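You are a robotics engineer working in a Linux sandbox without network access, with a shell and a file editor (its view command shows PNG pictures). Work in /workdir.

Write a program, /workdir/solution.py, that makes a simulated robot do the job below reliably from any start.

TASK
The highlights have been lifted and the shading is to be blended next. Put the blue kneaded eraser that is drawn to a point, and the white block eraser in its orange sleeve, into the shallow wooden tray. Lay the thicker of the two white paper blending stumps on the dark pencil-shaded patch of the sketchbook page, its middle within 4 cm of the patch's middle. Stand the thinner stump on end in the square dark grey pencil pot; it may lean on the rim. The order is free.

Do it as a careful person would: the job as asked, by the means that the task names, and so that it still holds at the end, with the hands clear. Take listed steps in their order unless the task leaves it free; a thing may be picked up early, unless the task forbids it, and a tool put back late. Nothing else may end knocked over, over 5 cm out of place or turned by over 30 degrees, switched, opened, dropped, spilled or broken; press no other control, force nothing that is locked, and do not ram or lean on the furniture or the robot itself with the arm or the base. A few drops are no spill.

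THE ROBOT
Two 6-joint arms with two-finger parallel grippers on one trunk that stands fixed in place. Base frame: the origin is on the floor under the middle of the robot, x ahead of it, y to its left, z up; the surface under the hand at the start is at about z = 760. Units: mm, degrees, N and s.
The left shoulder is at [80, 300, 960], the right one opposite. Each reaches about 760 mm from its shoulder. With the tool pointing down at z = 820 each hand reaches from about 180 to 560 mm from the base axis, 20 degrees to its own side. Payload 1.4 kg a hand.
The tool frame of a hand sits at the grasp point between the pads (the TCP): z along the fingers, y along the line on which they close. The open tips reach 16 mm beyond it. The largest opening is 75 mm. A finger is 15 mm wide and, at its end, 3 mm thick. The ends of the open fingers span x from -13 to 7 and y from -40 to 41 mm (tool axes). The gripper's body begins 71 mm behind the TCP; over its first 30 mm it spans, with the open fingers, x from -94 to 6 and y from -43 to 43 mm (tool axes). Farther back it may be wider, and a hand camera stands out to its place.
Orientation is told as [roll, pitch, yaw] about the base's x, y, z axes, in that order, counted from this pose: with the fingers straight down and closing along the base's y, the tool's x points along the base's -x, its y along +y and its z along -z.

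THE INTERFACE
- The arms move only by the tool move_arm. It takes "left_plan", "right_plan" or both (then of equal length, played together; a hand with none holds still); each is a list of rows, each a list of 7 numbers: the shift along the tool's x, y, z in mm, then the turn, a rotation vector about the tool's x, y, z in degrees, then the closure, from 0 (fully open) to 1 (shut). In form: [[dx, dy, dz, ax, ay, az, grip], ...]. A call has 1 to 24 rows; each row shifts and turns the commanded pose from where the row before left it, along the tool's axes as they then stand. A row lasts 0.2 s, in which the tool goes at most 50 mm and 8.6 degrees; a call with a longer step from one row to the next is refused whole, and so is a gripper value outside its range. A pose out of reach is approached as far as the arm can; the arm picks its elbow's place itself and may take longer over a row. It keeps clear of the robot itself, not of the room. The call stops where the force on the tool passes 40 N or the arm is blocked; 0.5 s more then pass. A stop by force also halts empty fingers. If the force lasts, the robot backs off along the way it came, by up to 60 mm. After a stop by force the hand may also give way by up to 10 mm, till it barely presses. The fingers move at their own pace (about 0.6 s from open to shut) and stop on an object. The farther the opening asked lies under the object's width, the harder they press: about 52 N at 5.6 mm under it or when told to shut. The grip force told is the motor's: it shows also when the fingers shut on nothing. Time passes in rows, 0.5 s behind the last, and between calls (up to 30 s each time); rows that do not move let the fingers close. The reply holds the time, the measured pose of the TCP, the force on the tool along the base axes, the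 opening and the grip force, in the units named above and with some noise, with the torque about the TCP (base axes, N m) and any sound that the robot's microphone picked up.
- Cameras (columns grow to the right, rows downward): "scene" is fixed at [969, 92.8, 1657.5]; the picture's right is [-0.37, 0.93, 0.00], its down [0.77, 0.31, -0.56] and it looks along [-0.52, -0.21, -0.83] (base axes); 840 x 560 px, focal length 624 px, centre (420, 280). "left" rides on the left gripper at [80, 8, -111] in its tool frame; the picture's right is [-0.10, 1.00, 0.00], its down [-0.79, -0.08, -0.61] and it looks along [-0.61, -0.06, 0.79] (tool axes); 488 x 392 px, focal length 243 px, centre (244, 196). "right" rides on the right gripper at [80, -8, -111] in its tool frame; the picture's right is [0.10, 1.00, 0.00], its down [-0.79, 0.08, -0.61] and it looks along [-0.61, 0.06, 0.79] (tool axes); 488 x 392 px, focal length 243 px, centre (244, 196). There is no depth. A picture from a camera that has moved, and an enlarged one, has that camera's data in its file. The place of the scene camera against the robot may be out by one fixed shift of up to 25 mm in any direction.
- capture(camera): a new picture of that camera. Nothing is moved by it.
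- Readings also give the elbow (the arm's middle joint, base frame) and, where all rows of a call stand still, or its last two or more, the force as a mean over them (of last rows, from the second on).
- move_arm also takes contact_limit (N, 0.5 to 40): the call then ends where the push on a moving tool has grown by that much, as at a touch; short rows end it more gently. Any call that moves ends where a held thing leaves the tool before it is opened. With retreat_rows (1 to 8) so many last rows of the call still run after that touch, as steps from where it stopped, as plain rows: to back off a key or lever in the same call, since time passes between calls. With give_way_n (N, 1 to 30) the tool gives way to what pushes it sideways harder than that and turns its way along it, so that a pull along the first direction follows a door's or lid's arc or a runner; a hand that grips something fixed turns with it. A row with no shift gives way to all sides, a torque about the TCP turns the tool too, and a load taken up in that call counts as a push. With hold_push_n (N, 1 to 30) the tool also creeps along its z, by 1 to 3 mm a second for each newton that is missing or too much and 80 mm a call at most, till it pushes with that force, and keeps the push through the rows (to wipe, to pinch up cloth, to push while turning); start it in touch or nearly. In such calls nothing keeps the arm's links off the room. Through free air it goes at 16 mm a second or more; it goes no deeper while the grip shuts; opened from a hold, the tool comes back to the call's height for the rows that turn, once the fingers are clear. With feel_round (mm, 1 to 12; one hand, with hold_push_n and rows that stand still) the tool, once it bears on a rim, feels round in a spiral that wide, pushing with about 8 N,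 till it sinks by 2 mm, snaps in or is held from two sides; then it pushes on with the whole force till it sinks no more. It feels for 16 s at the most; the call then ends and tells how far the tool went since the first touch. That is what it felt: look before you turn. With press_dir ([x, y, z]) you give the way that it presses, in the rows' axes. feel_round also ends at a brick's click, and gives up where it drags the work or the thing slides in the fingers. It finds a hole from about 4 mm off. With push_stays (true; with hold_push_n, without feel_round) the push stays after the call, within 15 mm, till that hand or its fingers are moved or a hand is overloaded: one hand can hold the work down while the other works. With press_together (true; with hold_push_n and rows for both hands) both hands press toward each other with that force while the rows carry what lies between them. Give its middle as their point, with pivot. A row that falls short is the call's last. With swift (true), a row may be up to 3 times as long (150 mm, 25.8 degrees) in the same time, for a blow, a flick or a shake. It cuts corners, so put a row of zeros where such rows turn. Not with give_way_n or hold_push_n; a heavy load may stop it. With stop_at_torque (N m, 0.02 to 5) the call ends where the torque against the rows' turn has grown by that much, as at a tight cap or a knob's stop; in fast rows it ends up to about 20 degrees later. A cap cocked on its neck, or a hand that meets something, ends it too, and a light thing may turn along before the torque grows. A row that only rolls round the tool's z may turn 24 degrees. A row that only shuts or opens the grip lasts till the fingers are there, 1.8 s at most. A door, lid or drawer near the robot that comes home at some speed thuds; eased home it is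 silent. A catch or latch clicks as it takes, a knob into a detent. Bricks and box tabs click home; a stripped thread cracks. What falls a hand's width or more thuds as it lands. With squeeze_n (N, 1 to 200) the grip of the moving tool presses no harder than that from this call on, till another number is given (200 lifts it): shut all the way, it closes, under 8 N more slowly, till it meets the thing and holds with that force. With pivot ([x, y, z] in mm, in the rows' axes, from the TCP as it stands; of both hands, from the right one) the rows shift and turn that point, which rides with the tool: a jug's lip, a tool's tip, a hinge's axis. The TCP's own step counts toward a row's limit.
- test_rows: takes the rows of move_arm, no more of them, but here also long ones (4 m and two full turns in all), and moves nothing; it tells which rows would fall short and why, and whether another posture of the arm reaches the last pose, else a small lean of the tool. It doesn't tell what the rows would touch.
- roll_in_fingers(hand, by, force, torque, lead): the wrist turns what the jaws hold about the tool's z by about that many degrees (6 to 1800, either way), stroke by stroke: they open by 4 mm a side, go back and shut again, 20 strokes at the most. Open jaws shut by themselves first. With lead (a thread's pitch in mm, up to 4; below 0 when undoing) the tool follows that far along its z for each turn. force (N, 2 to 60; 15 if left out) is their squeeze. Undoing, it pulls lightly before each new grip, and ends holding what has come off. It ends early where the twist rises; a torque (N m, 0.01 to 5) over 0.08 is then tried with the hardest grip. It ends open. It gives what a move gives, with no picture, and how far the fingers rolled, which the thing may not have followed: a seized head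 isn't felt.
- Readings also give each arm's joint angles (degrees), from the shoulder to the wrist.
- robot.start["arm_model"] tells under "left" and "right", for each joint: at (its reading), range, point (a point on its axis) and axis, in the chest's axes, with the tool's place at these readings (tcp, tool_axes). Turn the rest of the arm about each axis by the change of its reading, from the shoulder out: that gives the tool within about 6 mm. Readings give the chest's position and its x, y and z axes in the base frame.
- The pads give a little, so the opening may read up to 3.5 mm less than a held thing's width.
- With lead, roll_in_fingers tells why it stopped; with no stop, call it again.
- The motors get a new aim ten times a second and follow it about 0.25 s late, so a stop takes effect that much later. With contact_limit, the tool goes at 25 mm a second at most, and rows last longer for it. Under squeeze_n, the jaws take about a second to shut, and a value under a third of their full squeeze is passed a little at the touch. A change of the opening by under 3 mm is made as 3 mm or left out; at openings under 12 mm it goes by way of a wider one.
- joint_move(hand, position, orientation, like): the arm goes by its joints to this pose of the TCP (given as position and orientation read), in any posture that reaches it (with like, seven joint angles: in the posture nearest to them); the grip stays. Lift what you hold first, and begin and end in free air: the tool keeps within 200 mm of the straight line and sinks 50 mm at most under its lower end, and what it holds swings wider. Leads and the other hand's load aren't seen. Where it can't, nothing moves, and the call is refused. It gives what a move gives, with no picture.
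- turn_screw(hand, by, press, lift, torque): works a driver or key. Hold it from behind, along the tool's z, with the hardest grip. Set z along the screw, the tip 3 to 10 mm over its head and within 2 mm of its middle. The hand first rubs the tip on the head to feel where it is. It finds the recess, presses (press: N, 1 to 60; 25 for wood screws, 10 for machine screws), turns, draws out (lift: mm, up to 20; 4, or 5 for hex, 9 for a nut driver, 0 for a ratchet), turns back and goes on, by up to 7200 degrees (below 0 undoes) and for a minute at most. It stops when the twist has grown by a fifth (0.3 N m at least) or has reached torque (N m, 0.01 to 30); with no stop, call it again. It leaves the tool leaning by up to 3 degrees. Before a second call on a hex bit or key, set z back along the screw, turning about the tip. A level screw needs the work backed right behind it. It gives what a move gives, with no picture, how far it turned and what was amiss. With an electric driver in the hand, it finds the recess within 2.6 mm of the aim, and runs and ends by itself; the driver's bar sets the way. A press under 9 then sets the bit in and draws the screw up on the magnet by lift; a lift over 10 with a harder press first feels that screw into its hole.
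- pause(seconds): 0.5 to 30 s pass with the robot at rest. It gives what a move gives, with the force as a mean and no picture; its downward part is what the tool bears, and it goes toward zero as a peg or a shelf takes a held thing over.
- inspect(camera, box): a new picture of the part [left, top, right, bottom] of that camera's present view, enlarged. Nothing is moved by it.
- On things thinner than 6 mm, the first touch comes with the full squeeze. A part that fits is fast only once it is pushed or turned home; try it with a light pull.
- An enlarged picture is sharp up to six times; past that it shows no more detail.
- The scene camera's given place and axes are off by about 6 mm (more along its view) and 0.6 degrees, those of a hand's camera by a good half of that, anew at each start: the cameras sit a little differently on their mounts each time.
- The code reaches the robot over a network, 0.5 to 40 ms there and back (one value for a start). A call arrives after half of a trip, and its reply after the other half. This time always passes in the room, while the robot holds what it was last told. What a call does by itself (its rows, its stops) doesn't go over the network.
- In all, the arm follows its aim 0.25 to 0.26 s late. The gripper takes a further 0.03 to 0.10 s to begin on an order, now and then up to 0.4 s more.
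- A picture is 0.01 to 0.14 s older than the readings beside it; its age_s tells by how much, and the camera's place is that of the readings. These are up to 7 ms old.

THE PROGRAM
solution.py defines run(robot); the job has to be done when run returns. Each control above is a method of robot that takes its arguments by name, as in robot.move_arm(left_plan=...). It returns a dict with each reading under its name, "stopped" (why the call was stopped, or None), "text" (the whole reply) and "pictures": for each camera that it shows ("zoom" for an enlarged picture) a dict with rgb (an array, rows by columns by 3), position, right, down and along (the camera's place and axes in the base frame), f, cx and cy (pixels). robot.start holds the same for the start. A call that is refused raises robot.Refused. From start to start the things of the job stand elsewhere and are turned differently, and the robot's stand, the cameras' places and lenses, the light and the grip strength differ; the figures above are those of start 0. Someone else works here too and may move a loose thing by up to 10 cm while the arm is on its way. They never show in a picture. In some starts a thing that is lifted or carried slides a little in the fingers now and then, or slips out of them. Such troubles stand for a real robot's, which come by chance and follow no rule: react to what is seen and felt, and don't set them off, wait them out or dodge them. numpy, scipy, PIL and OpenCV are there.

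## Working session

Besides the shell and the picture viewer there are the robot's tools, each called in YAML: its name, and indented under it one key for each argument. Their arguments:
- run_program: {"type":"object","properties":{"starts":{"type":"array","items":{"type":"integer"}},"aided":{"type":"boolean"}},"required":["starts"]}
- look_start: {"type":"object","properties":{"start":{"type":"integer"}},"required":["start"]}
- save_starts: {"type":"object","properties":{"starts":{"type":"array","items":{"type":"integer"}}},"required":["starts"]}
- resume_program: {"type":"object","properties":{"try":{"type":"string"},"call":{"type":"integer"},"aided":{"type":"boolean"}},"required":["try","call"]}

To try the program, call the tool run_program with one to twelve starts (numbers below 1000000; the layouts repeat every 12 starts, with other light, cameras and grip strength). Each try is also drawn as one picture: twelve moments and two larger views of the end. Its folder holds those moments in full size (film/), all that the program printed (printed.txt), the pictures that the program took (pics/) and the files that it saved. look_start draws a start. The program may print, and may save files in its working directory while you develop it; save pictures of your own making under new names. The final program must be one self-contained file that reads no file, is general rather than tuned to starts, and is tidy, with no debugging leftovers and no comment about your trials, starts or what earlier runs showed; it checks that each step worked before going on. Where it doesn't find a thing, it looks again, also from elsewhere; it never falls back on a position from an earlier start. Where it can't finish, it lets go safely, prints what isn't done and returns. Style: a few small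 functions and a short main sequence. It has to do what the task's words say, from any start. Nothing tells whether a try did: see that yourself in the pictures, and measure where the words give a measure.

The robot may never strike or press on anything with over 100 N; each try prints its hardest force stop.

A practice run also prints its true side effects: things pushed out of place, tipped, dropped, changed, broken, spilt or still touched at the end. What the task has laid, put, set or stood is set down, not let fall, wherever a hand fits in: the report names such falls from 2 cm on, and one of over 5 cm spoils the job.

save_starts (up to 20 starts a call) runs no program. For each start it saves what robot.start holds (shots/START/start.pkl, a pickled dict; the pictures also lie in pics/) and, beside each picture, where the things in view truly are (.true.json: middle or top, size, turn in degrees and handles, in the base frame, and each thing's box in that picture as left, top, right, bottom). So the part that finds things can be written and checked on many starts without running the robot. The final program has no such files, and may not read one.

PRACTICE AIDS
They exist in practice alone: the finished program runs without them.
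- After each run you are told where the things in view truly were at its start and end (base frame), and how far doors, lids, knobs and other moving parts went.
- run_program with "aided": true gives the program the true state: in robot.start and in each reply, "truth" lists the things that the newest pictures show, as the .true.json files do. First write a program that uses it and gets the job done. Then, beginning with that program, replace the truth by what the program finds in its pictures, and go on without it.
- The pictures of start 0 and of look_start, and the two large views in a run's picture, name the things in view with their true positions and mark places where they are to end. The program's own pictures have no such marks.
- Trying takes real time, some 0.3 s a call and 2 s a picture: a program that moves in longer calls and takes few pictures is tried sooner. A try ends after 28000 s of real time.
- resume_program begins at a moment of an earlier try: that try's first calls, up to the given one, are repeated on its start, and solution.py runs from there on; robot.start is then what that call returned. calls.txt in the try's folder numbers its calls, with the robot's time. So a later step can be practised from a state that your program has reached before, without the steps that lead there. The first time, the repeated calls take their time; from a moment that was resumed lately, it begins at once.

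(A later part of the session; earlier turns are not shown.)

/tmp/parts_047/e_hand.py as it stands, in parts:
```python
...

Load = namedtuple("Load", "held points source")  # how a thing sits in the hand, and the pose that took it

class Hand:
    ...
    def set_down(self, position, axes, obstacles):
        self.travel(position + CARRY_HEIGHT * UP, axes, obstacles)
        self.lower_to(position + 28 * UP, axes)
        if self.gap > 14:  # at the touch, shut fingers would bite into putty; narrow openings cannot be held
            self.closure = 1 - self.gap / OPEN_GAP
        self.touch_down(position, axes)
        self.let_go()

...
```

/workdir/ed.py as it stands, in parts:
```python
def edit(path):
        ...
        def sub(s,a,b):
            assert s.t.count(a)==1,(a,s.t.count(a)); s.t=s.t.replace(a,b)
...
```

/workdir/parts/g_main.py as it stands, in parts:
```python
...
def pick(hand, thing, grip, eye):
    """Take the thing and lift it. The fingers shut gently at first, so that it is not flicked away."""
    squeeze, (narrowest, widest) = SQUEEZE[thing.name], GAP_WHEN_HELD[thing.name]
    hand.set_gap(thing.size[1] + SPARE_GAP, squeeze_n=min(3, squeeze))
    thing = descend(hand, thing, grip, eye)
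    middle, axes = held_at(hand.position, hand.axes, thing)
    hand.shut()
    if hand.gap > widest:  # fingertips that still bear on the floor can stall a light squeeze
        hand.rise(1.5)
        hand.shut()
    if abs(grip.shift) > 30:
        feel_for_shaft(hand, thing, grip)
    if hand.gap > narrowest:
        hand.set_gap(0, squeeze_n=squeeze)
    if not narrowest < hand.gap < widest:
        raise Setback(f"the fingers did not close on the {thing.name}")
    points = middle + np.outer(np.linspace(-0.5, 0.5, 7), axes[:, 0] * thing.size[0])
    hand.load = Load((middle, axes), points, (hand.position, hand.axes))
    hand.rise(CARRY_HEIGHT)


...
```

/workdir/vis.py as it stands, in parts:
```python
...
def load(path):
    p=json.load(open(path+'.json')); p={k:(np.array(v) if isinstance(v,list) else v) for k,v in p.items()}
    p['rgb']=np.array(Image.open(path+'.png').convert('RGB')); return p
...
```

run_program:
  starts: [4104,4105,4106,4107,4108,4109,4110,4111,4112,4113,4114,4115]
  aided: true

```text
start 4104: the program ran to its end; ended at 385 s after 265 calls; force stops 0; side effects: none; picture: runs/054_start4104/film.png
truly, at the start (base frame, mm): pointed kneaded eraser middle [384.0, -195.0, 772.0]; wooden tool tray middle [338.0, 7.0, 769.0], turned -3.0 degrees; white block eraser middle [468.0, 132.0, 766.0], turned -78.0 degrees; thick blending stump middle [460.0, -320.0, 771.0], turned -180.0 degrees; sketchbook middle [499.0, -314.0, 763.0], turned 179.0 degrees; thin blending stump middle [638.0, 151.0, 764.0], turned -36.0 degrees; pencil pot middle [717.0, 5.0, 809.0], turned 10.0 degrees; phone volume key middle [477.0, -238.0, 771.0], slid to -0.0 (shut 0.0, open 1.0); mobile phone middle [516.0, -199.0, 771.0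], turned 179.0 degrees; thin paper sheet middle [555.0, -310.0, 765.0], its own corners [[709.0, -104.0, 764.0], [432.0, -85.0, 765.0], [401.0, -522.0, 765.0], [680.0, -514.0, 765.0]], 100% lying open; plain wooden pencil middle [724.0, -439.0, 763.0], turned 85.0 degrees; round kneaded eraser middle [779.0, -396.0, 769.0]; clear wrapper middle [783.0, -402.0, 761.0], its own corners [[802.0, -386.0, 760.0], [764.0, -377.0, 760.0], [765.0, -419.0, 761.0], [806.0, -423.0, 762.0]], 100% lying open; yellow pencil middle [680.0, -598.0, 764.0], turned -108.0 degrees; dark green pencil middle [701.0, -585.0, 764.0], turned -102.0 degrees; keyed ear cup middle [821.0, -222.0, 800.0], turned to 0.0 degrees (shut 0.0, open 95.0)
truly, at the end (base frame, mm): pointed kneaded eraser middle [289.0, 18.0, 771.0]; wooden tool tray middle [337.0, 10.0, 769.0], turned -4.0 degrees; white block eraser middle [366.0, 7.0, 770.0], turned -22.0 degrees; thick blending stump middle [382.0, -207.0, 771.0], turned -98.0 degrees; sketchbook middle [499.0, -314.0, 763.0], turned 179.0 degrees; thin blending stump middle [697.0, -25.0, 827.0], turned -130.0 degrees; pencil pot middle [717.0, 5.0, 809.0], turned 10.0 degrees; pencil shaving middle [315.0, -473.0, 761.0], turned -180.0 degrees; sketchbook cover middle [482.0, -744.0, 763.0], turned to -0.0 degrees (shut 180.0, open 0.0)
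truly, parts that move: phone volume key slides from 0 (shut) to 1 (open) mm: -0 at the start, -0 to -0 on the way, -0 at the end; keyed ear cup turns from 0 (shut) to 95 (open) degrees: 0 at the start, 0 to 0 on the way, 0 at the end; sketchbook cover turns from 180 (shut) to 0 (open) degrees: 0 at the start, 0 to 0 on the way, -0 at the end; plain ear cup turns from 0 (shut) to 95 (open) degrees: 0 at the start, 0 to 0 on the way, 0 at the end; phone power key slides from 0 (shut) to 1 (open) mm: -0 at the start, -0 to -0 on the way, -0 at the end; headphones power key slides from 0 (shut) to 1 (open) mm: -0 at the start, -0 to -0 on the way, -0 at the end
The kneaded eraser is at the tray.
The block eraser is at the tray.
The thick stump is at the patch.
The thin stump is at the pot.

start 4105: the program ran to its end; ended at 304 s after 210 calls; force stops 0; side effects: white block eraser was let fall 2 cm into its place; picture: runs/054_start4105/film.png
truly, at the start (base frame, mm): pointed kneaded eraser middle [384.0, -195.0, 772.0]; wooden tool tray middle [387.0, 6.0, 769.0], turned -160.0 degrees; white block eraser middle [440.0, 185.0, 766.0], turned -153.0 degrees; thick blending stump middle [460.0, -320.0, 771.0], turned -180.0 degrees; sketchbook middle [499.0, -314.0, 763.0], turned 179.0 degrees; thin blending stump middle [420.0, 240.0, 764.0], turned 8.0 degrees; pencil pot middle [584.0, 50.0, 809.0], turned 125.0 degrees; phone volume key middle [477.0, -238.0, 771.0], slid to -0.0 (shut 0.0, open 1.0); mobile phone middle [516.0, -199.0, 771.0], turned 179.0 degrees; thin paper sheet middle [555.0, -310.0, 765.0], its own corners [[709.0, -104.0, 764.0], [432.0, -85.0, 765.0], [401.0, -522.0, 765.0], [680.0, -514.0, 765.0]],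 100% lying open; pencil shaving middle [315.0, -473.0, 761.0], turned -180.0 degrees; plain wooden pencil middle [724.0, -439.0, 763.0], turned 85.0 degrees; round kneaded eraser middle [779.0, -396.0, 769.0]; clear wrapper middle [783.0, -402.0, 761.0], its own corners [[802.0, -386.0, 760.0], [764.0, -377.0, 760.0], [765.0, -419.0, 761.0], [806.0, -423.0, 762.0]], 100% lying open; yellow pencil middle [680.0, -598.0, 764.0], turned -108.0 degrees; dark green pencil middle [701.0, -585.0, 764.0], turned -102.0 degrees
truly, at the end (base frame, mm): pointed kneaded eraser middle [356.0, -1.0, 771.0]; wooden tool tray middle [386.0, 8.0, 769.0], turned -160.0 degrees; white block eraser middle [418.0, 27.0, 770.0], turned -116.0 degrees; thick blending stump middle [382.0, -201.0, 771.0], turned -96.0 degrees; sketchbook middle [499.0, -314.0, 763.0], turned 179.0 degrees; thin blending stump middle [619.0, 44.0, 826.0], turned -9.0 degrees; pencil pot middle [584.0, 50.0, 809.0], turned 126.0 degrees; pencil shaving middle [315.0, -473.0, 761.0], turned -180.0 degrees; sketchbook cover middle [482.0, -744.0, 763.0], turned to -0.0 degrees (shut 180.0, open 0.0)
truly, parts that move: phone volume key slides from 0 (shut) to 1 (open) mm: -0 at the start, -0 to -0 on the way, -0 at the end; sketchbook cover turns from 180 (shut) to 0 (open) degrees: 0 at the start, 0 to 0 on the way, -0 at the end; plain ear cup turns from 0 (shut) to 95 (open) degrees: 0 at the start, 0 to 0 on the way, 0 at the end; keyed ear cup turns from 0 (shut) to 95 (open) degrees: 0 at the start, 0 to 0 on the way, 0 at the end; phone power key slides from 0 (shut) to 1 (open) mm: -0 at the start, -0 to -0 on the way, -0 at the end; headphones power key slides from 0 (shut) to 1 (open) mm: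 -0 at the start, -0 to -0 on the way, -0 at the end
The kneaded eraser is at the tray.
The block eraser is at the tray.
The thick stump is at the patch.
The thin stump is at the pot.

start 4106: the program ran to its end; ended at 298 s after 209 calls; force stops 0; side effects: none; picture: runs/054_start4106/film.png
truly, at the start (base frame, mm): pointed kneaded eraser middle [334.0, -195.0, 772.0]; wooden tool tray middle [361.0, 20.0, 769.0], turned 177.0 degrees; white block eraser middle [393.0, 166.0, 766.0], turned -122.0 degrees; thick blending stump middle [410.0, -320.0, 771.0], turned -180.0 degrees; sketchbook middle [449.0, -314.0, 763.0], turned 179.0 degrees; thin blending stump middle [525.0, 109.0, 764.0], turned 10.0 degrees; pencil pot middle [557.0, 22.0, 809.0], turned -121.0 degrees; phone volume key middle [427.0, -238.0, 771.0], slid to -0.0 (shut 0.0, open 1.0); phone power key middle [427.0, -210.0, 771.0], slid to -0.0 (shut 0.0, open 1.0); thin paper sheet middle [505.0, -310.0, 765.0], its own corners [[659.0, -104.0, 764.0], [382.0, -85.0, 765.0], [351.0, -522.0, 765.0], [630.0, -514.0, 765.0]], 100% lying open; mobile phone middle [466.0, -199.0, 771.0], turned 179.0 degrees; plain wooden pencil middle [674.0, -439.0, 763.0], turned 85.0 degrees; round kneaded eraser middle [729.0, -396.0, 769.0]; clear wrapper middle [733.0, -402.0, 761.0], its own corners [[752.0, -386.0, 760.0], [714.0, -377.0, 760.0], [715.0, -419.0, 761.0], [756.0, -423.0, 762.0]], 100% lying open; keyed ear cup middle [771.0, -222.0, 800.0], turned to 0.0 degrees (shut 0.0, open 95.0); yellow pencil middle [630.0, -598.0, 764.0], turned -108.0 degrees
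truly, at the end (base frame, mm): pointed kneaded eraser middle [327.0, 27.0, 771.0]; wooden tool tray middle [361.0, 20.0, 769.0], turned 177.0 degrees; white block eraser middle [406.0, 14.0, 770.0], turned -139.0 degrees; thick blending stump middle [329.0, -205.0, 771.0], turned -90.0 degrees; sketchbook middle [449.0, -314.0, 763.0], turned 179.0 degrees; thin blending stump middle [526.0, 11.0, 825.0], turned 7.0 degrees; pencil pot middle [558.0, 21.0, 809.0], turned -121.0 degrees; sketchbook cover middle [432.0, -744.0, 763.0], turned to -0.0 degrees (shut 180.0, open 0.0)
truly, parts that move: phone volume key slides from 0 (shut) to 1 (open) mm: -0 at the start, -0 to -0 on the way, -0 at the end; phone power key slides from 0 (shut) to 1 (open) mm: -0 at the start, -0 to -0 on the way, -0 at the end; keyed ear cup turns from 0 (shut) to 95 (open) degrees: 0 at the start, 0 to 0 on the way, 0 at the end; sketchbook cover turns from 180 (shut) to 0 (open) degrees: 0 at the start, 0 to 0 on the way, -0 at the end; plain ear cup turns from 0 (shut) to 95 (open) degrees: 0 at the start, 0 to 0 on the way, 0 at the end; headphones power key slides from 0 (shut) to 1 (open) mm: -0 at the start, -0 to -0 on the way, -0 at the end
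The kneaded eraser is at the tray.
The block eraser is at the tray.
The thick stump is at the patch.
The thin stump is at the pot.

start 4107: the program ran to its end; ended at 315 s after 211 calls; force stops 0; side effects: none; picture: runs/054_start4107/film.png
truly, at the start (base frame, mm): pointed kneaded eraser middle [384.0, -145.0, 772.0]; wooden tool tray middle [370.0, 74.0, 769.0], turned -37.0 degrees; white block eraser middle [428.0, 275.0, 766.0], turned 58.0 degrees; thick blending stump middle [460.0, -270.0, 771.0], turned -180.0 degrees; sketchbook middle [499.0, -264.0, 763.0], turned 179.0 degrees; thin blending stump middle [519.0, 221.0, 764.0], turned -73.0 degrees; pencil pot middle [628.0, 69.0, 809.0], turned -22.0 degrees; phone volume key middle [477.0, -188.0, 771.0], slid to -0.0 (shut 0.0, open 1.0); thin paper sheet middle [555.0, -260.0, 765.0], its own corners [[709.0, -54.0, 764.0], [432.0, -35.0, 765.0], [401.0, -472.0, 765.0], [680.0, -464.0, 765.0]], 100% lying open; mobile phone middle [516.0, -149.0, 771.0], turned 179.0 degrees; plain wooden pencil middle [724.0, -389.0, 763.0], turned 85.0 degrees; yellow pencil middle [680.0, -548.0, 764.0], turned -108.0 degrees; dark green pencil middle [701.0, -535.0, 764.0], turned -102.0 degrees; round kneaded eraser middle [779.0, -346.0, 769.0]; clear wrapper middle [783.0, -352.0, 761.0], its own corners [[802.0, -336.0, 760.0], [764.0, -327.0, 760.0], [765.0, -369.0, 761.0], [806.0, -373.0, 762.0]], 100% lying open; white eraser chip middle [752.0, -116.0, 762.0], turned -180.0 degrees
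truly, at the end (base frame, mm): pointed kneaded eraser middle [333.0, 98.0, 771.0]; wooden tool tray middle [370.0, 74.0, 769.0], turned -37.0 degrees; white block eraser middle [396.0, 53.0, 770.0], turned -23.0 degrees; thick blending stump middle [381.0, -159.0, 771.0], turned -97.0 degrees; sketchbook middle [499.0, -264.0, 763.0], turned 179.0 degrees; thin blending stump middle [593.0, 56.0, 826.0], turned 18.0 degrees; pencil pot middle [626.0, 68.0, 809.0], turned -25.0 degrees; sketchbook cover middle [482.0, -694.0, 763.0], turned to -0.0 degrees (shut 180.0, open 0.0)
truly, parts that move: phone volume key slides from 0 (shut) to 1 (open) mm: -0 at the start, -0 to -0 on the way, -0 at the end; sketchbook cover turns from 180 (shut) to 0 (open) degrees: 0 at the start, 0 to 0 on the way, -0 at the end; plain ear cup turns from 0 (shut) to 95 (open) degrees: 0 at the start, 0 to 0 on the way, 0 at the end; phone power key slides from 0 (shut) to 1 (open) mm: -0 at the start, -0 to -0 on the way, -0 at the end; keyed ear cup turns from 0 (shut) to 95 (open) degrees: 0 at the start, 0 to 0 on the way, 0 at the end; headphones power key slides from 0 (shut) to 1 (open) mm: -0 at the start, -0 to -0 on the way, -0 at the end
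The kneaded eraser is at the tray.
The block eraser is at the tray.
The thick stump is at the patch.
The thin stump is at the pot.

start 4108: the program ran to its end; ended at 324 s after 212 calls; force stops 0; side effects: none; picture: runs/054_start4108/film.png
truly, at the start (base frame, mm): pointed kneaded eraser middle [613.0, 102.0, 773.0]; wooden tool tray middle [462.0, -117.0, 769.0], turned 82.0 degrees; white block eraser middle [330.0, -84.0, 766.0], turned -16.0 degrees; thick blending stump middle [685.0, -25.0, 771.0], turned 178.0 degrees; sketchbook middle [724.0, -20.0, 763.0], turned 177.0 degrees; thin blending stump middle [223.0, -17.0, 764.0], turned 106.0 degrees; pencil pot middle [439.0, 175.0, 809.0], turned -91.0 degrees; plain ear cup middle [580.0, 299.0, 801.0], turned to 0.0 degrees (shut 0.0, open 95.0); folding headphones middle [618.0, 312.0, 784.0], turned -90.0 degrees; white eraser chip middle [616.0, 252.0, 762.0], turned -90.0 degrees; keyed ear cup middle [672.0, 321.0, 800.0], turned to 0.0 degrees (shut 0.0, open 95.0); sketchbook cover middle [693.0, -450.0, 755.0], turned to -2.0 degrees (shut 180.0, open 0.0); mobile phone middle [745.0, 94.0, 771.0], turned 177.0 degrees; eraser case lid middle [697.0, 580.0, 787.0], turned to -0.0 degrees (shut 0.0, open 120.0); eraser case middle [700.0, 580.0, 773.0], turned -90.0 degrees
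truly, at the end (base frame, mm): pointed kneaded eraser middle [488.0, -69.0, 771.0]; wooden tool tray middle [465.0, -116.0, 769.0], turned 82.0 degrees; white block eraser middle [463.0, -153.0, 770.0], turned -83.0 degrees; thick blending stump middle [600.0, 90.0, 771.0], turned -143.0 degrees; sketchbook middle [724.0, -20.0, 763.0], turned 177.0 degrees; thin blending stump middle [465.0, 149.0, 827.0], turned 130.0 degrees; pencil pot middle [439.0, 175.0, 809.0], turned -90.0 degrees
truly, parts that move: plain ear cup turns from 0 (shut) to 95 (open) degrees: 0 at the start, 0 to 0 on the way, 0 at the end; keyed ear cup turns from 0 (shut) to 95 (open) degrees: 0 at the start, 0 to 0 on the way, 0 at the end; sketchbook cover turns from 180 (shut) to 0 (open) degrees: -2 at the start, -2 to -2 on the way, -2 at the end; eraser case lid turns from 0 (shut) to 120 (open) degrees: -0 at the start, -0 to -0 on the way, -0 at the end; headphones power key slides from 0 (shut) to 1 (open) mm: -0 at the start, -0 to -0 on the way, -0 at the end; phone volume key slides from 0 (shut) to 1 (open) mm: -0 at the start, -0 to -0 on the way, -0 at the end; phone power key slides from 0 (shut) to 1 (open) mm: -0 at the start, -0 to -0 on the way, -0 at the end
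The kneaded eraser is at the tray.
The block eraser is at the tray.
The thick stump is at the patch.
The thin stump is at the pot.

start 4109: the program ran to its end; ended at 312 s after 215 calls; force stops 0; side effects: none; picture: runs/054_start4109/film.png
truly, at the start (base frame, mm): pointed kneaded eraser middle [384.0, -145.0, 772.0]; wooden tool tray middle [420.0, 30.0, 769.0], turned -180.0 degrees; white block eraser middle [427.0, 144.0, 766.0], turned -76.0 degrees; thick blending stump middle [460.0, -270.0, 771.0], turned 180.0 degrees; sketchbook middle [499.0, -264.0, 763.0], turned 179.0 degrees; thin blending stump middle [519.0, 163.0, 764.0], turned 57.0 degrees; pencil pot middle [625.0, 118.0, 809.0], turned 105.0 degrees; phone volume key middle [477.0, -188.0, 771.0], slid to -0.0 (shut 0.0, open 1.0); pencil shaving middle [315.0, -423.0, 761.0], turned -180.0 degrees; thin paper sheet middle [555.0, -260.0, 765.0], its own corners [[709.0, -54.0, 764.0], [432.0, -35.0, 765.0], [401.0, -472.0, 765.0], [680.0, -464.0, 765.0]], 100% lying open; mobile phone middle [516.0, -149.0, 771.0], turned 179.0 degrees; plain wooden pencil middle [724.0, -389.0, 763.0], turned 85.0 degrees; yellow pencil middle [680.0, -548.0, 764.0], turned -108.0 degrees; dark green pencil middle [701.0, -535.0, 764.0], turned -102.0 degrees; round kneaded eraser middle [779.0, -346.0, 769.0]; clear wrapper middle [783.0, -352.0, 761.0], its own corners [[802.0, -336.0, 760.0], [764.0, -327.0, 760.0], [765.0, -369.0, 761.0], [806.0, -373.0, 762.0]], 100% lying open
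truly, at the end (base frame, mm): pointed kneaded eraser middle [392.0, 36.0, 771.0]; wooden tool tray middle [420.0, 32.0, 769.0], turned 180.0 degrees; white block eraser middle [458.0, 38.0, 770.0], turned -44.0 degrees; thick blending stump middle [378.0, -175.0, 771.0], turned -94.0 degrees; sketchbook middle [499.0, -264.0, 763.0], turned 179.0 degrees; thin blending stump middle [654.0, 100.0, 826.0], turned -27.0 degrees; pencil pot middle [625.0, 118.0, 809.0], turned 105.0 degrees; sketchbook cover middle [482.0, -694.0, 763.0], turned to -0.0 degrees (shut 180.0, open 0.0)
truly, parts that move: phone volume key slides from 0 (shut) to 1 (open) mm: -0 at the start, -0 to -0 on the way, -0 at the end; sketchbook cover turns from 180 (shut) to 0 (open) degrees: 0 at the start, 0 to 0 on the way, -0 at the end; headphones power key slides from 0 (shut) to 1 (open) mm: -0 at the start, -0 to -0 on the way, -0 at the end; plain ear cup turns from 0 (shut) to 95 (open) degrees: 0 at the start, 0 to 0 on the way, 0 at the end; keyed ear cup turns from 0 (shut) to 95 (open) degrees: 0 at the start, 0 to 0 on the way, 0 at the end; phone power key slides from 0 (shut) to 1 (open) mm: -0 at the start, -0 to -0 on the way, -0 at the end
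The kneaded eraser is at the tray.
The block eraser is at the tray.
The thick stump is at the patch.
The thin stump is at the pot.

start 4110: the program ran to its end; ended at 319 s after 211 calls; force stops 0; side effects: none; picture: runs/054_start4110/film.png
truly, at the start (base frame, mm): pointed kneaded eraser middle [384.0, -145.0, 772.0]; wooden tool tray middle [404.0, 52.0, 769.0], turned 176.0 degrees; white block eraser middle [443.0, 251.0, 766.0], turned -96.0 degrees; thick blending stump middle [460.0, -270.0, 771.0], turned -180.0 degrees; sketchbook middle [499.0, -264.0, 763.0], turned 179.0 degrees; thin blending stump middle [530.0, 212.0, 764.0], turned -88.0 degrees; pencil pot middle [594.0, 79.0, 809.0], turned 168.0 degrees; phone volume key middle [477.0, -188.0, 771.0], slid to -0.0 (shut 0.0, open 1.0); thin paper sheet middle [555.0, -260.0, 765.0], its own corners [[709.0, -54.0, 764.0], [432.0, -35.0, 765.0], [401.0, -472.0, 765.0], [680.0, -464.0, 765.0]], 100% lying open; mobile phone middle [516.0, -149.0, 771.0], turned 179.0 degrees; yellow pencil middle [680.0, -548.0, 764.0], turned -108.0 degrees; dark green pencil middle [701.0, -535.0, 764.0], turned -102.0 degrees; sketchbook cover middle [482.0, -694.0, 763.0], turned to 0.0 degrees (shut 180.0, open 0.0)
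truly, at the end (base frame, mm): pointed kneaded eraser middle [359.0, 61.0, 771.0]; wooden tool tray middle [404.0, 52.0, 769.0], turned 176.0 degrees; white block eraser middle [444.0, 48.0, 770.0], turned -49.0 degrees; thick blending stump middle [380.0, -151.0, 771.0], turned -100.0 degrees; sketchbook middle [499.0, -264.0, 763.0], turned 179.0 degrees; thin blending stump middle [624.0, 98.0, 826.0], turned -144.0 degrees; pencil pot middle [594.0, 79.0, 809.0], turned 168.0 degrees; sketchbook cover middle [482.0, -694.0, 763.0], turned to -0.0 degrees (shut 180.0, open 0.0)
truly, parts that move: phone volume key slides from 0 (shut) to 1 (open) mm: -0 at the start, -0 to -0 on the way, -0 at the end; sketchbook cover turns from 180 (shut) to 0 (open) degrees: 0 at the start, 0 to 0 on the way, -0 at the end; plain ear cup turns from 0 (shut) to 95 (open) degrees: 0 at the start, 0 to 0 on the way, 0 at the end; keyed ear cup turns from 0 (shut) to 95 (open) degrees: 0 at the start, 0 to 0 on the way, 0 at the end; phone power key slides from 0 (shut) to 1 (open) mm: -0 at the start, -0 to -0 on the way, -0 at the end
The kneaded eraser is at the tray.
The block eraser is at the tray.
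The thick stump is at the patch.
The thin stump is at the pot.

start 4111: the program ran to its end; ended at 394 s after 261 calls; force stops 0; side effects: none; picture: runs/054_start4111/film.png
truly, at the start (base frame, mm): pointed kneaded eraser middle [384.0, -195.0, 772.0]; wooden tool tray middle [365.0, 71.0, 769.0], turned 13.0 degrees; white block eraser middle [483.0, 194.0, 766.0], turned -166.0 degrees; thick blending stump middle [460.0, -320.0, 771.0], turned -180.0 degrees; sketchbook middle [499.0, -314.0, 763.0], turned 179.0 degrees; thin blending stump middle [599.0, 174.0, 764.0], turned 132.0 degrees; pencil pot middle [626.0, 11.0, 809.0], turned -176.0 degrees; phone volume key middle [477.0, -238.0, 771.0], slid to -0.0 (shut 0.0, open 1.0); mobile phone middle [516.0, -199.0, 771.0], turned 179.0 degrees; thin paper sheet middle [555.0, -310.0, 765.0], its own corners [[709.0, -104.0, 764.0], [432.0, -85.0, 765.0], [401.0, -522.0, 765.0], [680.0, -514.0, 765.0]], 100% lying open; plain wooden pencil middle [724.0, -439.0, 763.0], turned 85.0 degrees; white eraser chip middle [752.0, -166.0, 762.0], turned -180.0 degrees; round kneaded eraser middle [779.0, -396.0, 769.0]; clear wrapper middle [783.0, -402.0, 761.0], its own corners [[802.0, -386.0, 760.0], [764.0, -377.0, 760.0], [765.0, -419.0, 761.0], [806.0, -423.0, 762.0]], 100% lying open; yellow pencil middle [680.0, -598.0, 764.0], turned -108.0 degrees; dark green pencil middle [701.0, -585.0, 764.0], turned -102.0 degrees
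truly, at the end (base frame, mm): pointed kneaded eraser middle [319.0, 61.0, 771.0]; wooden tool tray middle [365.0, 67.0, 769.0], turned 12.0 degrees; white block eraser middle [396.0, 77.0, 770.0], turned -171.0 degrees; thick blending stump middle [378.0, -200.0, 771.0], turned -99.0 degrees; sketchbook middle [499.0, -314.0, 763.0], turned 179.0 degrees; thin blending stump middle [655.0, -15.0, 827.0], turned 130.0 degrees; pencil pot middle [628.0, 10.0, 809.0], turned -178.0 degrees; sketchbook cover middle [482.0, -744.0, 763.0], turned to -0.0 degrees (shut 180.0, open 0.0)
truly, parts that move: phone volume key slides from 0 (shut) to 1 (open) mm: -0 at the start, -0 to -0 on the way, -0 at the end; sketchbook cover turns from 180 (shut) to 0 (open) degrees: 0 at the start, 0 to 0 on the way, -0 at the end; plain ear cup turns from 0 (shut) to 95 (open) degrees: 0 at the start, 0 to 0 on the way, 0 at the end; keyed ear cup turns from 0 (shut) to 95 (open) degrees: 0 at the start, 0 to 0 on the way, 0 at the end; phone power key slides from 0 (shut) to 1 (open) mm: -0 at the start, -0 to -0 on the way, -0 at the end; headphones power key slides from 0 (shut) to 1 (open) mm: -0 at the start, -0 to -0 on the way, -0 at the end
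The kneaded eraser is at the tray.
The block eraser is at the tray.
The thick stump is at the patch.
The thin stump is at the pot.

start 4112: the program ran to its end; ended at 377 s after 258 calls; force stops 0; side effects: none; picture: runs/054_start4112/film.png
truly, at the start (base frame, mm): pointed kneaded eraser middle [384.0, -145.0, 772.0]; wooden tool tray middle [355.0, 65.0, 769.0], turned 11.0 degrees; white block eraser middle [382.0, 234.0, 766.0], turned -79.0 degrees; thick blending stump middle [460.0, -270.0, 771.0], turned -180.0 degrees; sketchbook middle [499.0, -264.0, 763.0], turned 179.0 degrees; thin blending stump middle [572.0, 232.0, 764.0], turned -163.0 degrees; pencil pot middle [724.0, 71.0, 809.0], turned -84.0 degrees; phone volume key middle [477.0, -188.0, 771.0], slid to -0.0 (shut 0.0, open 1.0); phone power key middle [477.0, -160.0, 771.0], slid to -0.0 (shut 0.0, open 1.0); thin paper sheet middle [555.0, -260.0, 765.0], its own corners [[709.0, -54.0, 764.0], [432.0, -35.0, 765.0], [401.0, -472.0, 765.0], [680.0, -464.0, 765.0]], 100% lying open; mobile phone middle [516.0, -149.0, 771.0], turned 179.0 degrees; plain wooden pencil middle [724.0, -389.0, 763.0], turned 85.0 degrees; yellow pencil middle [680.0, -548.0, 764.0], turned -108.0 degrees; dark green pencil middle [701.0, -535.0, 764.0], turned -102.0 degrees; round kneaded eraser middle [779.0, -346.0, 769.0]; clear wrapper middle [783.0, -352.0, 761.0], its own corners [[802.0, -336.0, 760.0], [764.0, -327.0, 760.0], [765.0, -369.0, 761.0], [806.0, -373.0, 762.0]], 100% lying open
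truly, at the end (base frame, mm): pointed kneaded eraser middle [313.0, 55.0, 771.0]; wooden tool tray middle [355.0, 64.0, 769.0], turned 11.0 degrees; white block eraser middle [383.0, 63.0, 770.0], turned -4.0 degrees; thick blending stump middle [377.0, -161.0, 771.0], turned -98.0 degrees; sketchbook middle [499.0, -264.0, 763.0], turned 179.0 degrees; thin blending stump middle [746.0, 100.0, 826.0], turned -139.0 degrees; pencil pot middle [725.0, 71.0, 809.0], turned -85.0 degrees; sketchbook cover middle [482.0, -694.0, 763.0], turned to -0.0 degrees (shut 180.0, open 0.0)
truly, parts that move: phone volume key slides from 0 (shut) to 1 (open) mm: -0 at the start, -0 to -0 on the way, -0 at the end; phone power key slides from 0 (shut) to 1 (open) mm: -0 at the start, -0 to -0 on the way, -0 at the end; sketchbook cover turns from 180 (shut) to 0 (open) degrees: 0 at the start, 0 to 0 on the way, -0 at the end; headphones power key slides from 0 (shut) to 1 (open) mm: -0 at the start, -0 to -0 on the way, -0 at the end; plain ear cup turns from 0 (shut) to 95 (open) degrees: 0 at the start, 0 to 0 on the way, 0 at the end; keyed ear cup turns from 0 (shut) to 95 (open) degrees: 0 at the start, 0 to 0 on the way, 0 at the end
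The kneaded eraser is at the tray.
The block eraser is at the tray.
The thick stump is at the patch.
The thin stump is at the pot.

start 4113: the program ran to its end; ended at 315 s after 213 calls; force stops 0; side effects: none; picture: runs/054_start4113/film.png
truly, at the start (base frame, mm): pointed kneaded eraser middle [536.0, -127.0, 772.0]; wooden tool tray middle [333.0, 16.0, 769.0], turned -13.0 degrees; white block eraser middle [415.0, 188.0, 766.0], turned 78.0 degrees; thick blending stump middle [417.0, -211.0, 771.0], turned 94.0 degrees; sketchbook middle [426.0, -249.0, 763.0], turned 93.0 degrees; thin blending stump middle [495.0, 172.0, 764.0], turned 120.0 degrees; pencil pot middle [688.0, 51.0, 809.0], turned -178.0 degrees; thin paper sheet middle [433.0, -306.0, 765.0], its own corners [[649.0, -444.0, 764.0], [649.0, -167.0, 765.0], [211.0, -167.0, 765.0], [239.0, -444.0, 765.0]], 100% lying open; mobile phone middle [542.0, -259.0, 771.0], turned 93.0 degrees; keyed ear cup middle [771.0, -222.0, 800.0], turned to 0.0 degrees (shut 0.0, open 95.0); yellow pencil middle [630.0, -598.0, 764.0], turned -108.0 degrees; dark green pencil middle [651.0, -585.0, 764.0], turned -102.0 degrees; plain ear cup middle [749.0, -130.0, 801.0], turned to 0.0 degrees (shut 0.0, open 95.0); sketchbook cover middle [-5.0, -263.0, 755.0], turned to -2.0 degrees (shut 180.0, open 0.0); folding headphones middle [762.0, -168.0, 784.0], turned -180.0 degrees
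truly, at the end (base frame, mm): pointed kneaded eraser middle [378.0, 10.0, 771.0]; wooden tool tray middle [334.0, 17.0, 769.0], turned -12.0 degrees; white block eraser middle [304.0, 23.0, 770.0], turned 135.0 degrees; thick blending stump middle [529.0, -128.0, 771.0], turned -5.0 degrees; sketchbook middle [426.0, -249.0, 763.0], turned 93.0 degrees; thin blending stump middle [717.0, 26.0, 827.0], turned 133.0 degrees; pencil pot middle [689.0, 50.0, 809.0], turned -177.0 degrees; thin paper sheet middle [434.0, -307.0, 765.0], its own corners [[650.0, -446.0, 764.0], [649.0, -168.0, 765.0], [211.0, -168.0, 765.0], [239.0, -446.0, 764.0]], 100% lying open
truly, parts that move: keyed ear cup turns from 0 (shut) to 95 (open) degrees: 0 at the start, 0 to 0 on the way, 0 at the end; plain ear cup turns from 0 (shut) to 95 (open) degrees: 0 at the start, 0 to 0 on the way, 0 at the end; sketchbook cover turns from 180 (shut) to 0 (open) degrees: -2 at the start, -2 to -2 on the way, -2 at the end; phone power key slides from 0 (shut) to 1 (open) mm: -0 at the start, -0 to -0 on the way, -0 at the end; phone volume key slides from 0 (shut) to 1 (open) mm: -0 at the start, -0 to -0 on the way, -0 at the end
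The kneaded eraser is at the tray.
The block eraser is at the tray.
The thick stump is at the patch.
The thin stump is at the pot.

start 4114: the program ran to its end; ended at 314 s after 218 calls; force stops 0; side effects: none; picture: runs/054_start4114/film.png
truly, at the start (base frame, mm): pointed kneaded eraser middle [384.0, -95.0, 772.0]; wooden tool tray middle [436.0, 92.0, 769.0], turned 1.0 degrees; white block eraser middle [392.0, 249.0, 766.0], turned 127.0 degrees; thick blending stump middle [460.0, -220.0, 771.0], turned -180.0 degrees; sketchbook middle [499.0, -214.0, 763.0], turned 179.0 degrees; thin blending stump middle [471.0, 248.0, 764.0], turned 66.0 degrees; pencil pot middle [683.0, 173.0, 809.0], turned -69.0 degrees; pencil shaving middle [315.0, -373.0, 761.0], turned -180.0 degrees; phone volume key middle [477.0, -138.0, 771.0], slid to -0.0 (shut 0.0, open 1.0); thin paper sheet middle [555.0, -210.0, 765.0], its own corners [[709.0, -4.0, 764.0], [432.0, 15.0, 765.0], [401.0, -422.0, 765.0], [680.0, -414.0, 765.0]], 100% lying open; phone power key middle [477.0, -110.0, 771.0], slid to -0.0 (shut 0.0, open 1.0); mobile phone middle [516.0, -99.0, 771.0], turned 179.0 degrees; plain wooden pencil middle [724.0, -339.0, 763.0], turned 85.0 degrees; sketchbook cover middle [482.0, -644.0, 763.0], turned to 0.0 degrees (shut 180.0, open 0.0)
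truly, at the end (base frame, mm): pointed kneaded eraser middle [402.0, 92.0, 771.0]; wooden tool tray middle [436.0, 91.0, 769.0], turned 1.0 degrees; white block eraser middle [469.0, 84.0, 770.0], turned 150.0 degrees; thick blending stump middle [385.0, -114.0, 771.0], turned -99.0 degrees; sketchbook middle [499.0, -214.0, 763.0], turned 179.0 degrees; thin blending stump middle [719.0, 159.0, 827.0], turned -22.0 degrees; pencil pot middle [685.0, 172.0, 809.0], turned -67.0 degrees; sketchbook cover middle [482.0, -644.0, 763.0], turned to -0.0 degrees (shut 180.0, open 0.0)
truly, parts that move: phone volume key slides from 0 (shut) to 1 (open) mm: -0 at the start, -0 to -0 on the way, -0 at the end; phone power key slides from 0 (shut) to 1 (open) mm: -0 at the start, -0 to -0 on the way, -0 at the end; sketchbook cover turns from 180 (shut) to 0 (open) degrees: 0 at the start, 0 to 0 on the way, -0 at the end; plain ear cup turns from 0 (shut) to 95 (open) degrees: 0 at the start, 0 to 0 on the way, 0 at the end; keyed ear cup turns from 0 (shut) to 95 (open) degrees: 0 at the start, 0 to 0 on the way, 0 at the end
The kneaded eraser is at the tray.
The block eraser is at the tray.
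The thick stump is at the patch.
The thin stump is at the pot.

start 4115: the program ran to its end; ended at 326 s after 214 calls; force stops 0; side effects: none; picture: runs/054_start4115/film.png
truly, at the start (base frame, mm): pointed kneaded eraser middle [334.0, -95.0, 772.0]; wooden tool tray middle [352.0, 100.0, 769.0], turned 168.0 degrees; white block eraser middle [322.0, 255.0, 766.0], turned -96.0 degrees; thick blending stump middle [410.0, -220.0, 771.0], turned -180.0 degrees; sketchbook middle [449.0, -214.0, 763.0], turned 179.0 degrees; thin blending stump middle [418.0, 259.0, 764.0], turned -67.0 degrees; pencil pot middle [705.0, 109.0, 809.0], turned -42.0 degrees; thin paper sheet middle [505.0, -210.0, 765.0], its own corners [[659.0, -4.0, 764.0], [382.0, 15.0, 765.0], [351.0, -422.0, 765.0], [630.0, -414.0, 765.0]], 100% lying open; phone volume key middle [427.0, -138.0, 771.0], slid to -0.0 (shut 0.0, open 1.0); phone power key middle [427.0, -110.0, 771.0], slid to -0.0 (shut 0.0, open 1.0); mobile phone middle [466.0, -99.0, 771.0], turned 179.0 degrees; plain wooden pencil middle [674.0, -339.0, 763.0], turned 85.0 degrees; yellow pencil middle [630.0, -498.0, 764.0], turned -108.0 degrees; dark green pencil middle [651.0, -485.0, 764.0], turned -102.0 degrees; round kneaded eraser middle [729.0, -296.0, 769.0]; clear wrapper middle [733.0, -302.0, 761.0], its own corners [[752.0, -286.0, 760.0], [714.0, -277.0, 760.0], [715.0, -319.0, 761.0], [756.0, -323.0, 762.0]], 100% lying open
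truly, at the end (base frame, mm): pointed kneaded eraser middle [315.0, 104.0, 771.0]; wooden tool tray middle [350.0, 97.0, 769.0], turned 168.0 degrees; white block eraser middle [381.0, 97.0, 770.0], turned -41.0 degrees; thick blending stump middle [326.0, -102.0, 771.0], turned -98.0 degrees; sketchbook middle [449.0, -214.0, 763.0], turned 179.0 degrees; thin blending stump middle [708.0, 75.0, 825.0], turned -91.0 degrees; pencil pot middle [705.0, 109.0, 809.0], turned -42.0 degrees; sketchbook cover middle [432.0, -644.0, 763.0], turned to -0.0 degrees (shut 180.0, open 0.0)
truly, parts that move: phone volume key slides from 0 (shut) to 1 (open) mm: -0 at the start, -0 to -0 on the way, -0 at the end; phone power key slides from 0 (shut) to 1 (open) mm: -0 at the start, -0 to -0 on the way, -0 at the end; sketchbook cover turns from 180 (shut) to 0 (open) degrees: 0 at the start, 0 to 0 on the way, -0 at the end; plain ear cup turns from 0 (shut) to 95 (open) degrees: 0 at the start, 0 to 0 on the way, 0 at the end; keyed ear cup turns from 0 (shut) to 95 (open) degrees: 0 at the start, 0 to 0 on the way, 0 at the end; headphones power key slides from 0 (shut) to 1 (open) mm: -0 at the start, -0 to -0 on the way, -0 at the end
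The kneaded eraser is at the tray.
The block eraser is at the tray.
The thick stump is at the patch.
The thin stump is at the pot.
```

```bash
cd /workdir; grep -v -e "sight descend" -e "sight survey" runs/054_start4105/dbg.txt | sed -n 1,26p | cut -c1-200; echo; grep -A16 "plan thick" runs/054_start4109/dbg.txt | cut -c1-260; for d in runs/054_*; do echo -n "${d##*start}: "; grep -h " shut" $d/dbg.txt | awk '{printf "%s/%s ",$3,$4}'; grep -h " force" $d/dbg.txt | awk '{printf "F%s ",$3}'; echo; done
```

```text
6 survey [0. 0.] [] headp 1.00 [ 833. -173.] -10|tray 0.94 (-17,10,-0)|patch 1.00 [ 397. -207.] 87|pot 0.95 (-12,-13,2)|knead 1.00 (9,-16,0)|block 1.00 (-13,12,-2)|thick 0.82 (-13,13,1)|thin  1.00 (16
6 plan kneaded eraser right 0 180 0 0 
8  recog knead 1.00 (14,11,0) 0.0
26  touch [1. 0. 2.] 48.1
28  shut 21.6 0.7 [ 382. -181.  780.]
30  gap 21.3
30  force 1.2
32  recog tray 0.73 (-7,-26,-1) 0.0
42  touch [-1. -1.  5.] 21.3
51 survey [-16.  27.] ['knead'] headp 1.00 [ 818. -142.] -11|tray 0.94 (-12,-24,-2)|patch 1.00 [ 382. -181.] 86|pot 0.94 (19,-15,2)|knead 1.00 (6,18,0)|block 1.00 (-12,-19,-2)|thick 0.81 (3,-14,1)|thi
51 plan block eraser left 10 0 0 0 
53  recog block 1.00 (11,-4,0) 0.0
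72  touch [ 2. -1. -2.] 45.0
74  shut 20.3 7.1 [420. 180. 777.]
76  gap 19.8
76  force 13.3
78  recog tray 0.77 (7,-11,1) -8.0
87  touch [ 1. -1. 14.] 20.8
96 survey [-26.  16.] ['block', 'knead'] headp 1.00 [ 776. -139.] -10|tray 0.93 (0,-15,-1)|patch 1.00 [ 372. -189.] 89|pot 0.95 (16,-2,2)|knead 1.00 (7,-10,0)|block 1.00 (-3,-14,-2)|thick 0.78 (14,-4,
96 plan thick stump right 0 180 0 0 
98  recog thick 0.94 (-16,-7,0) 0.0
116  touch [ 1. -0.  3.] 36.1
118  shut 10.9 20.6 [ 465. -318.  781.]
120  gap 10.9
120  force 21.2
122  recog patch 0.49 [ 379. -186.] 84 -8.0

101 plan thick stump right 0 180 0 0 
103  recog thick 0.77 (-21,-4,-2) -8.0
107  sight descend thick 0.86 (-20,-4,-1)
110  sight descend thick 0.82 (-18,-1,-3)
113  sight descend thick 0.77 (-20,0,-4)
119  touch [ 1. -1. 11.] 36.0
127  touch [-1.  1. -0.] 36.0
129  shut 11.3 6.9 [ 470. -269.  782.]
131  gap 11.0
131  force 15.8
133  recog patch 0.46 [ 377. -154.] 85 -8.0
145  touch [ 0. -1.  2.] 11.0
154  sight survey knead 1.00 (5,4,0)
154  sight survey block 1.00 (2,5,-2)
154  sight survey thick 1.00 (-1,4,-1)
154 survey [ 9. 20.] ['block', 'knead', 'thick'] headp 0.82 [787. -70.] -1|tray 1.00 (-10,-4,2)|patch 0.96 [ 386. -152.] 85|pot 0.95 (-0,-9,0)|knead 1.00 (5,4,0)|block 1.00 (2,5,-2)|thick 1.00 (-1,4,-1)|thin  1.00 (6,-6,-0)
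154 plan thin stump left 48 180 0 -6 
4104: 21.4/1.8 20.7/7.4 11.3/6.5 6.7/36.2 6.4/43.7 F0.9 F12.4 F18.5 F36.4 F43.7 
4105: 21.6/0.7 20.3/7.1 10.9/20.6 6.5/45.7 F1.2 F13.3 F21.2 F45.8 
4106: 21.0/0.1 21.6/3.9 11.2/6.9 6.6/39.3 F2.1 F10.9 F16.1 F38.6 
4107: 20.1/1.0 21.4/1.8 11.2/7.2 6.6/25.4 F1.1 F11.4 F16.5 F25.2 
4108: 20.9/1.3 21.2/2.1 11.5/2.0 6.5/42.8 F0.7 F10.5 F18.7 F43.3 
4109: 20.3/0.8 21.5/2.8 11.3/6.9 7.2/5.7 F1.3 F12.0 F15.8 F45.9 
4110: 20.2/1.4 20.8/7.0 10.9/18.2 6.9/34.4 F1.5 F13.6 F18.5 F33.7 
4111: 21.7/0.8 21.3/2.4 11.4/2.8 7.6/2.1 6.8/43.0 F0.3 F11.4 F17.8 F44.4 F43.1 
4112: 21.0/0.9 21.5/2.2 11.5/2.6 6.6/36.4 7.3/6.6 F0.9 F10.3 F21.1 F36.3 F18.7 
4113: 21.1/1.0 21.3/2.9 11.2/6.9 7.0/7.1 F1.0 F11.9 F16.5 F16.7 
4114: 20.4/1.2 21.4/2.1 11.2/6.4 7.0/21.1 F0.9 F10.5 F19.1 F21.0 
4115: 20.2/1.1 21.3/2.5 11.2/6.9 6.6/40.0 F1.3 F10.7 F19.0 F39.7 
```

```bash
cd /workdir; cat > /tmp/t3.py <<'EOF'
import pickle,sys,numpy as np
L=pickle.load(open(f'/workdir/runs/{sys.argv[1]}/log.pkl','rb')); side=sys.argv[2]; name=sys.argv[3]
for i in range(int(sys.argv[4]),int(sys.argv[5])):
    e=L[i]; r=e['reply']
    if f'{side}_position' not in r: print(i,e['call'],e['truth'].get(name,{}).get('centre')); continue
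    p=e['args'].get(side+'_plan')
    print(i,e['tag'].split(':')[0].replace('transfer/','').replace('/follow/play',''),p and round(p[0][6],3),r[side+'_position'],r[side+'_finger_gap'],r[side+'_grip_force'],r[side+'_force'],e['truth'].get(name,{}).get('centre'),e['truth'].get(name,{}).get('tilt'),r.get('stopped'))
EOF
python /tmp/t3.py 054_start4105 left "block eraser" 72 92
```

```text
72 pick/descend/touch_along/touch_down 0.387 [421.4, 178.7, 777.3] 45.0 0.0 [-0.7, 0.6, 1.0] [440.0, 185.0, 766.0] 0 None
73 pick/shut/set_gap/play 1.0 [419.8, 179.8, 776.9] 20.3 7.0 [-2.4, -0.1, 1.1] [440.0, 186.0, 766.0] 0 None
74 pick/shut/set_gap/play 1.0 [419.8, 179.8, 776.9] 20.3 7.1 [-4.1, 0.7, 1.7] [440.0, 186.0, 766.0] 0 None
75 pick/set_gap/play 1.0 [419.9, 179.9, 776.9] 19.8 13.0 [0.5, -0.5, 2.4] [440.0, 186.0, 766.0] 0 None
76 pick/rise/reach 1.0 [417.3, 180.5, 824.1] 19.8 13.3 [-0.9, 0.0, -2.9] [437.0, 186.0, 813.0] 1 None
77 lay/travel 1.0 [351.1, 12.7, 831.3] 19.8 13.4 [-3.6, 2.6, -0.5] [370.0, 14.0, 820.0] 2 None
78 capture [370.0, 14.0, 820.0]
79 lay/set_down/travel 1.0 [406.3, 15.3, 834.2] 19.8 13.2 [-2.5, 0.5, 1.0] [415.0, 24.0, 823.0] 5 None
80 lay/set_down/lower_to/reach 1.0 [406.3, 19.5, 811.3] 19.8 13.6 [-3.1, 2.2, 0.2] [415.0, 29.0, 800.0] 3 None
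81 lay/set_down/lower_to/reach 1.0 [407.8, 16.6, 807.0] 19.8 13.9 [-5.3, 3.1, 0.8] [418.0, 27.0, 796.0] 4 None
82 lay/set_down/touch_down/reach 0.736 [406.8, 17.5, 801.0] 20.8 0.0 [2.7, -1.7, 0.7] [418.0, 27.0, 770.0] 0 None
83 lay/set_down/touch_down/reach 0.736 [406.9, 18.2, 795.2] 20.8 0.1 [-5.7, 3.1, 1.1] [418.0, 27.0, 770.0] 0 None
84 lay/set_down/touch_down/reach 0.736 [408.2, 16.3, 793.0] 20.8 0.0 [2.4, -1.1, 2.7] [418.0, 27.0, 770.0] 1 None
85 lay/set_down/touch_down/reach 0.736 [408.6, 16.8, 792.3] 20.8 0.6 [2.4, 0.4, 4.6] [418.0, 27.0, 770.0] 1 None
86 lay/set_down/touch_down/reach 0.736 [408.9, 17.1, 791.8] 20.8 0.1 [1.4, -0.5, 7.5] [418.0, 27.0, 770.0] 1 None
87 lay/set_down/touch_down 0.736 [408.6, 16.6, 792.8] 20.8 0.1 [2.3, -1.0, 3.3] [418.0, 27.0, 770.0] 1 None
88 lay/set_down/let_go/set_gap/play 0.616 [409.0, 16.5, 793.0] 28.9 0.0 [0.9, 0.3, 2.7] [416.0, 28.0, 773.0] 17 None
89 lay/set_down/let_go/set_gap/play 0.443 [408.2, 17.3, 791.9] 41.9 0.1 [-2.3, 1.6, 1.1] [418.0, 27.0, 770.0] 0 None
90 lay/set_down/let_go/rise/reach 0.443 [407.4, 18.4, 899.1] 41.9 0.0 [1.2, -0.6, -1.4] [418.0, 27.0, 770.0] 0 None
91 survey/park/travel 0.0 [256.4, 607.1, 970.1] 74.9 0.1 [3.5, 5.2, 1.2] [418.0, 27.0, 770.0] 0 None
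```

```bash
cd /workdir; cat > /tmp/e.py <<'EOF'
from ed import edit
with edit('parts/e_hand.py') as e:
    e.sub('''Load = namedtuple("Load", "held points source")  # how a thing sits in the hand, and the pose that took it''',
          '''Load = namedtuple("Load", "held points source soft")  # how a thing sits in the hand, and the pose that took it''')
    e.sub('''        if self.gap > 14:  # at the touch, shut fingers would bite into putty; narrow openings cannot be held
''','''        if self.load.soft:  # at the touch, shut fingers would bite into putty, so they keep their opening instead
''')
with edit('parts/g_main.py') as e:
    e.sub("hand.load = Load((middle, axes), points, (hand.position, hand.axes))","hand.load = Load((middle, axes), points, (hand.position, hand.axes), soft=squeeze < 3)")
EOF
python -c "import sys; sys.path.insert(0,'.'); exec(open('/tmp/e.py').read())"
cat > /tmp/t4.py <<'EOF'
import pickle,sys,glob,numpy as np
for f in sorted(glob.glob('/workdir/runs/054_*/log.pkl'))+sorted(glob.glob('/workdir/runs/037_*/log.pkl')):
    L=pickle.load(open(f,'rb')); o=f.split('/')[-2]
    for name in ('kneaded eraser','block eraser'):
        idx=[i for i,e in enumerate(L) if e['tag'].endswith(name) and 'lay/set_down/touch_down' in e['tag']]
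        if not idx: continue
        side='left' if 'left_plan' in L[idx[0]]['args'] else 'right'
        o+=f'  {name[:5]} '+' '.join(f"{L[i]['reply'][side+'_finger_gap']}/{L[i]['reply'][side+'_grip_force']}/{L[i]['truth'][name]['centre'][2]:.0f}" for i in (idx[0]-1,idx[0],idx[2],idx[-1]))
    print(o)
EOF
python /tmp/t4.py
```

```text
054_start4104  knead 21.2/0.4/793 21.2/0.7/789 21.2/0.5/779 21.2/0.6/771  block 20.0/12.7/791 21.2/0.1/770 21.2/0.1/770 21.2/0.1/770
054_start4105  knead 21.3/0.9/793 21.3/0.5/788 21.3/0.1/777 21.3/0.9/772  block 19.8/13.9/796 20.8/0.0/770 20.8/0.0/770 20.8/0.1/770
054_start4106  knead 17.2/1.5/795 17.2/1.1/789 17.2/1.4/776 17.2/1.6/771  block 20.4/10.8/792 20.4/11.3/786 20.4/10.3/777 20.4/10.7/771
054_start4107  knead 20.1/1.0/798 20.1/0.8/792 20.1/0.3/782 20.1/1.0/772  block 20.1/11.0/787 20.1/11.4/783 18.5/50.3/775 18.5/49.5/775
054_start4108  knead 20.9/0.8/788 20.9/0.8/781 20.9/1.2/771 20.9/0.9/771  block 20.5/10.6/794 20.5/10.5/789 20.5/10.6/778 20.5/10.0/771
054_start4109  knead 20.3/0.4/798 20.3/0.8/792 20.3/0.6/779 20.3/0.1/771  block 20.3/11.0/791 20.3/10.6/782 20.3/10.9/771 20.3/11.2/770
054_start4110  knead 19.9/1.6/795 19.9/1.3/791 19.9/1.4/775 19.9/0.7/771  block 20.2/13.3/792 21.0/0.0/770 21.0/0.0/770 21.0/0.1/770
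054_start4111  knead 21.7/0.1/794 21.7/1.1/786 21.7/0.5/777 21.7/0.6/771  block 20.1/11.6/795 20.1/11.3/788 20.1/11.6/778 20.1/11.5/771
054_start4112  knead 20.9/1.0/795 20.9/1.1/789 20.9/1.0/778 20.9/0.5/771  block 20.4/10.5/792 20.4/10.0/788 20.4/10.3/778 20.4/10.3/773
054_start4113  knead 20.9/0.9/790 20.9/0.3/786 20.9/0.8/778 20.9/0.2/771  block 20.2/11.7/793 20.2/11.8/787 20.2/11.5/778 18.7/49.7/771
054_start4114  knead 20.2/1.1/791 20.2/0.7/786 20.2/0.8/776 20.2/1.1/771  block 20.2/10.6/795 18.9/46.0/791 18.9/45.5/782 18.9/46.0/771
054_start4115  knead 20.2/1.0/794 20.2/0.7/788 20.2/0.8/777 20.2/1.3/771  block 20.5/10.6/794 20.5/10.7/790 20.5/10.6/781 20.5/10.1/771
037_start2136  knead 21.2/1.0/795 21.2/0.2/791 21.2/0.2/781 21.2/0.1/771  block 20.4/10.2/793 20.4/9.6/788 20.4/9.6/779 20.4/9.7/770
037_start2137  knead 17.4/1.1/792 17.4/1.3/786 17.4/1.5/776 17.4/0.7/771  block 20.1/9.3/793 20.1/9.3/790 20.1/9.3/776 20.1/9.4/771
037_start2138  knead 21.2/0.9/796 21.2/0.5/790 21.2/0.4/782 21.2/0.7/771  block 20.3/10.8/792 20.3/10.8/789 20.3/10.5/777 20.3/10.4/770
037_start2139  knead 20.0/1.0/798 20.0/0.9/793 20.0/0.2/782 20.0/0.7/771  block 20.6/11.0/793 20.6/11.3/789 20.6/11.2/778 20.3/10.1/771
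037_start2140  knead 21.2/0.3/791 21.2/0.0/784 21.2/0.4/771 21.2/0.1/771  block 20.5/10.0/792 20.5/10.3/786 20.5/9.6/777 20.5/9.7/770
037_start2141  knead 21.1/1.1/796 21.1/0.8/791 21.1/0.8/780 21.1/0.9/772  block 20.1/13.8/790 20.1/13.9/787 20.1/13.5/774 20.1/13.5/773
037_start2142  knead 21.1/0.9/795 21.1/1.0/788 21.1/0.8/773 21.1/0.2/771  block 20.2/10.1/795 20.2/9.2/790 20.2/9.7/778 20.2/9.5/770
037_start2143  knead 21.2/0.9/790 21.2/0.2/782 21.2/0.9/777 21.2/0.6/771  block 20.0/14.5/796 20.0/14.1/791 20.0/14.6/781 20.0/14.0/770
037_start2144  knead 21.3/0.7/794 21.3/1.4/790 21.3/1.1/778 21.3/0.5/771  block 20.0/13.7/793 20.0/13.8/788 20.0/13.4/778 20.0/13.8/774
037_start2145  knead 21.1/1.1/794 21.1/1.0/790 21.1/0.8/781 21.1/0.4/771  block 20.3/8.7/795 20.3/9.9/790 20.3/9.5/779 20.3/9.2/772
037_start2146  knead 21.1/0.5/795 21.1/0.3/791 21.1/0.7/781 21.1/1.5/771  block 20.1/14.2/796 20.1/13.5/792 20.1/13.9/782 20.1/13.7/771
037_start2147  knead 21.2/0.4/792 21.2/0.7/788 21.2/1.2/779 21.2/0.2/771  block 20.4/10.0/796 20.4/10.9/791 20.4/10.7/780 20.4/10.3/771
```

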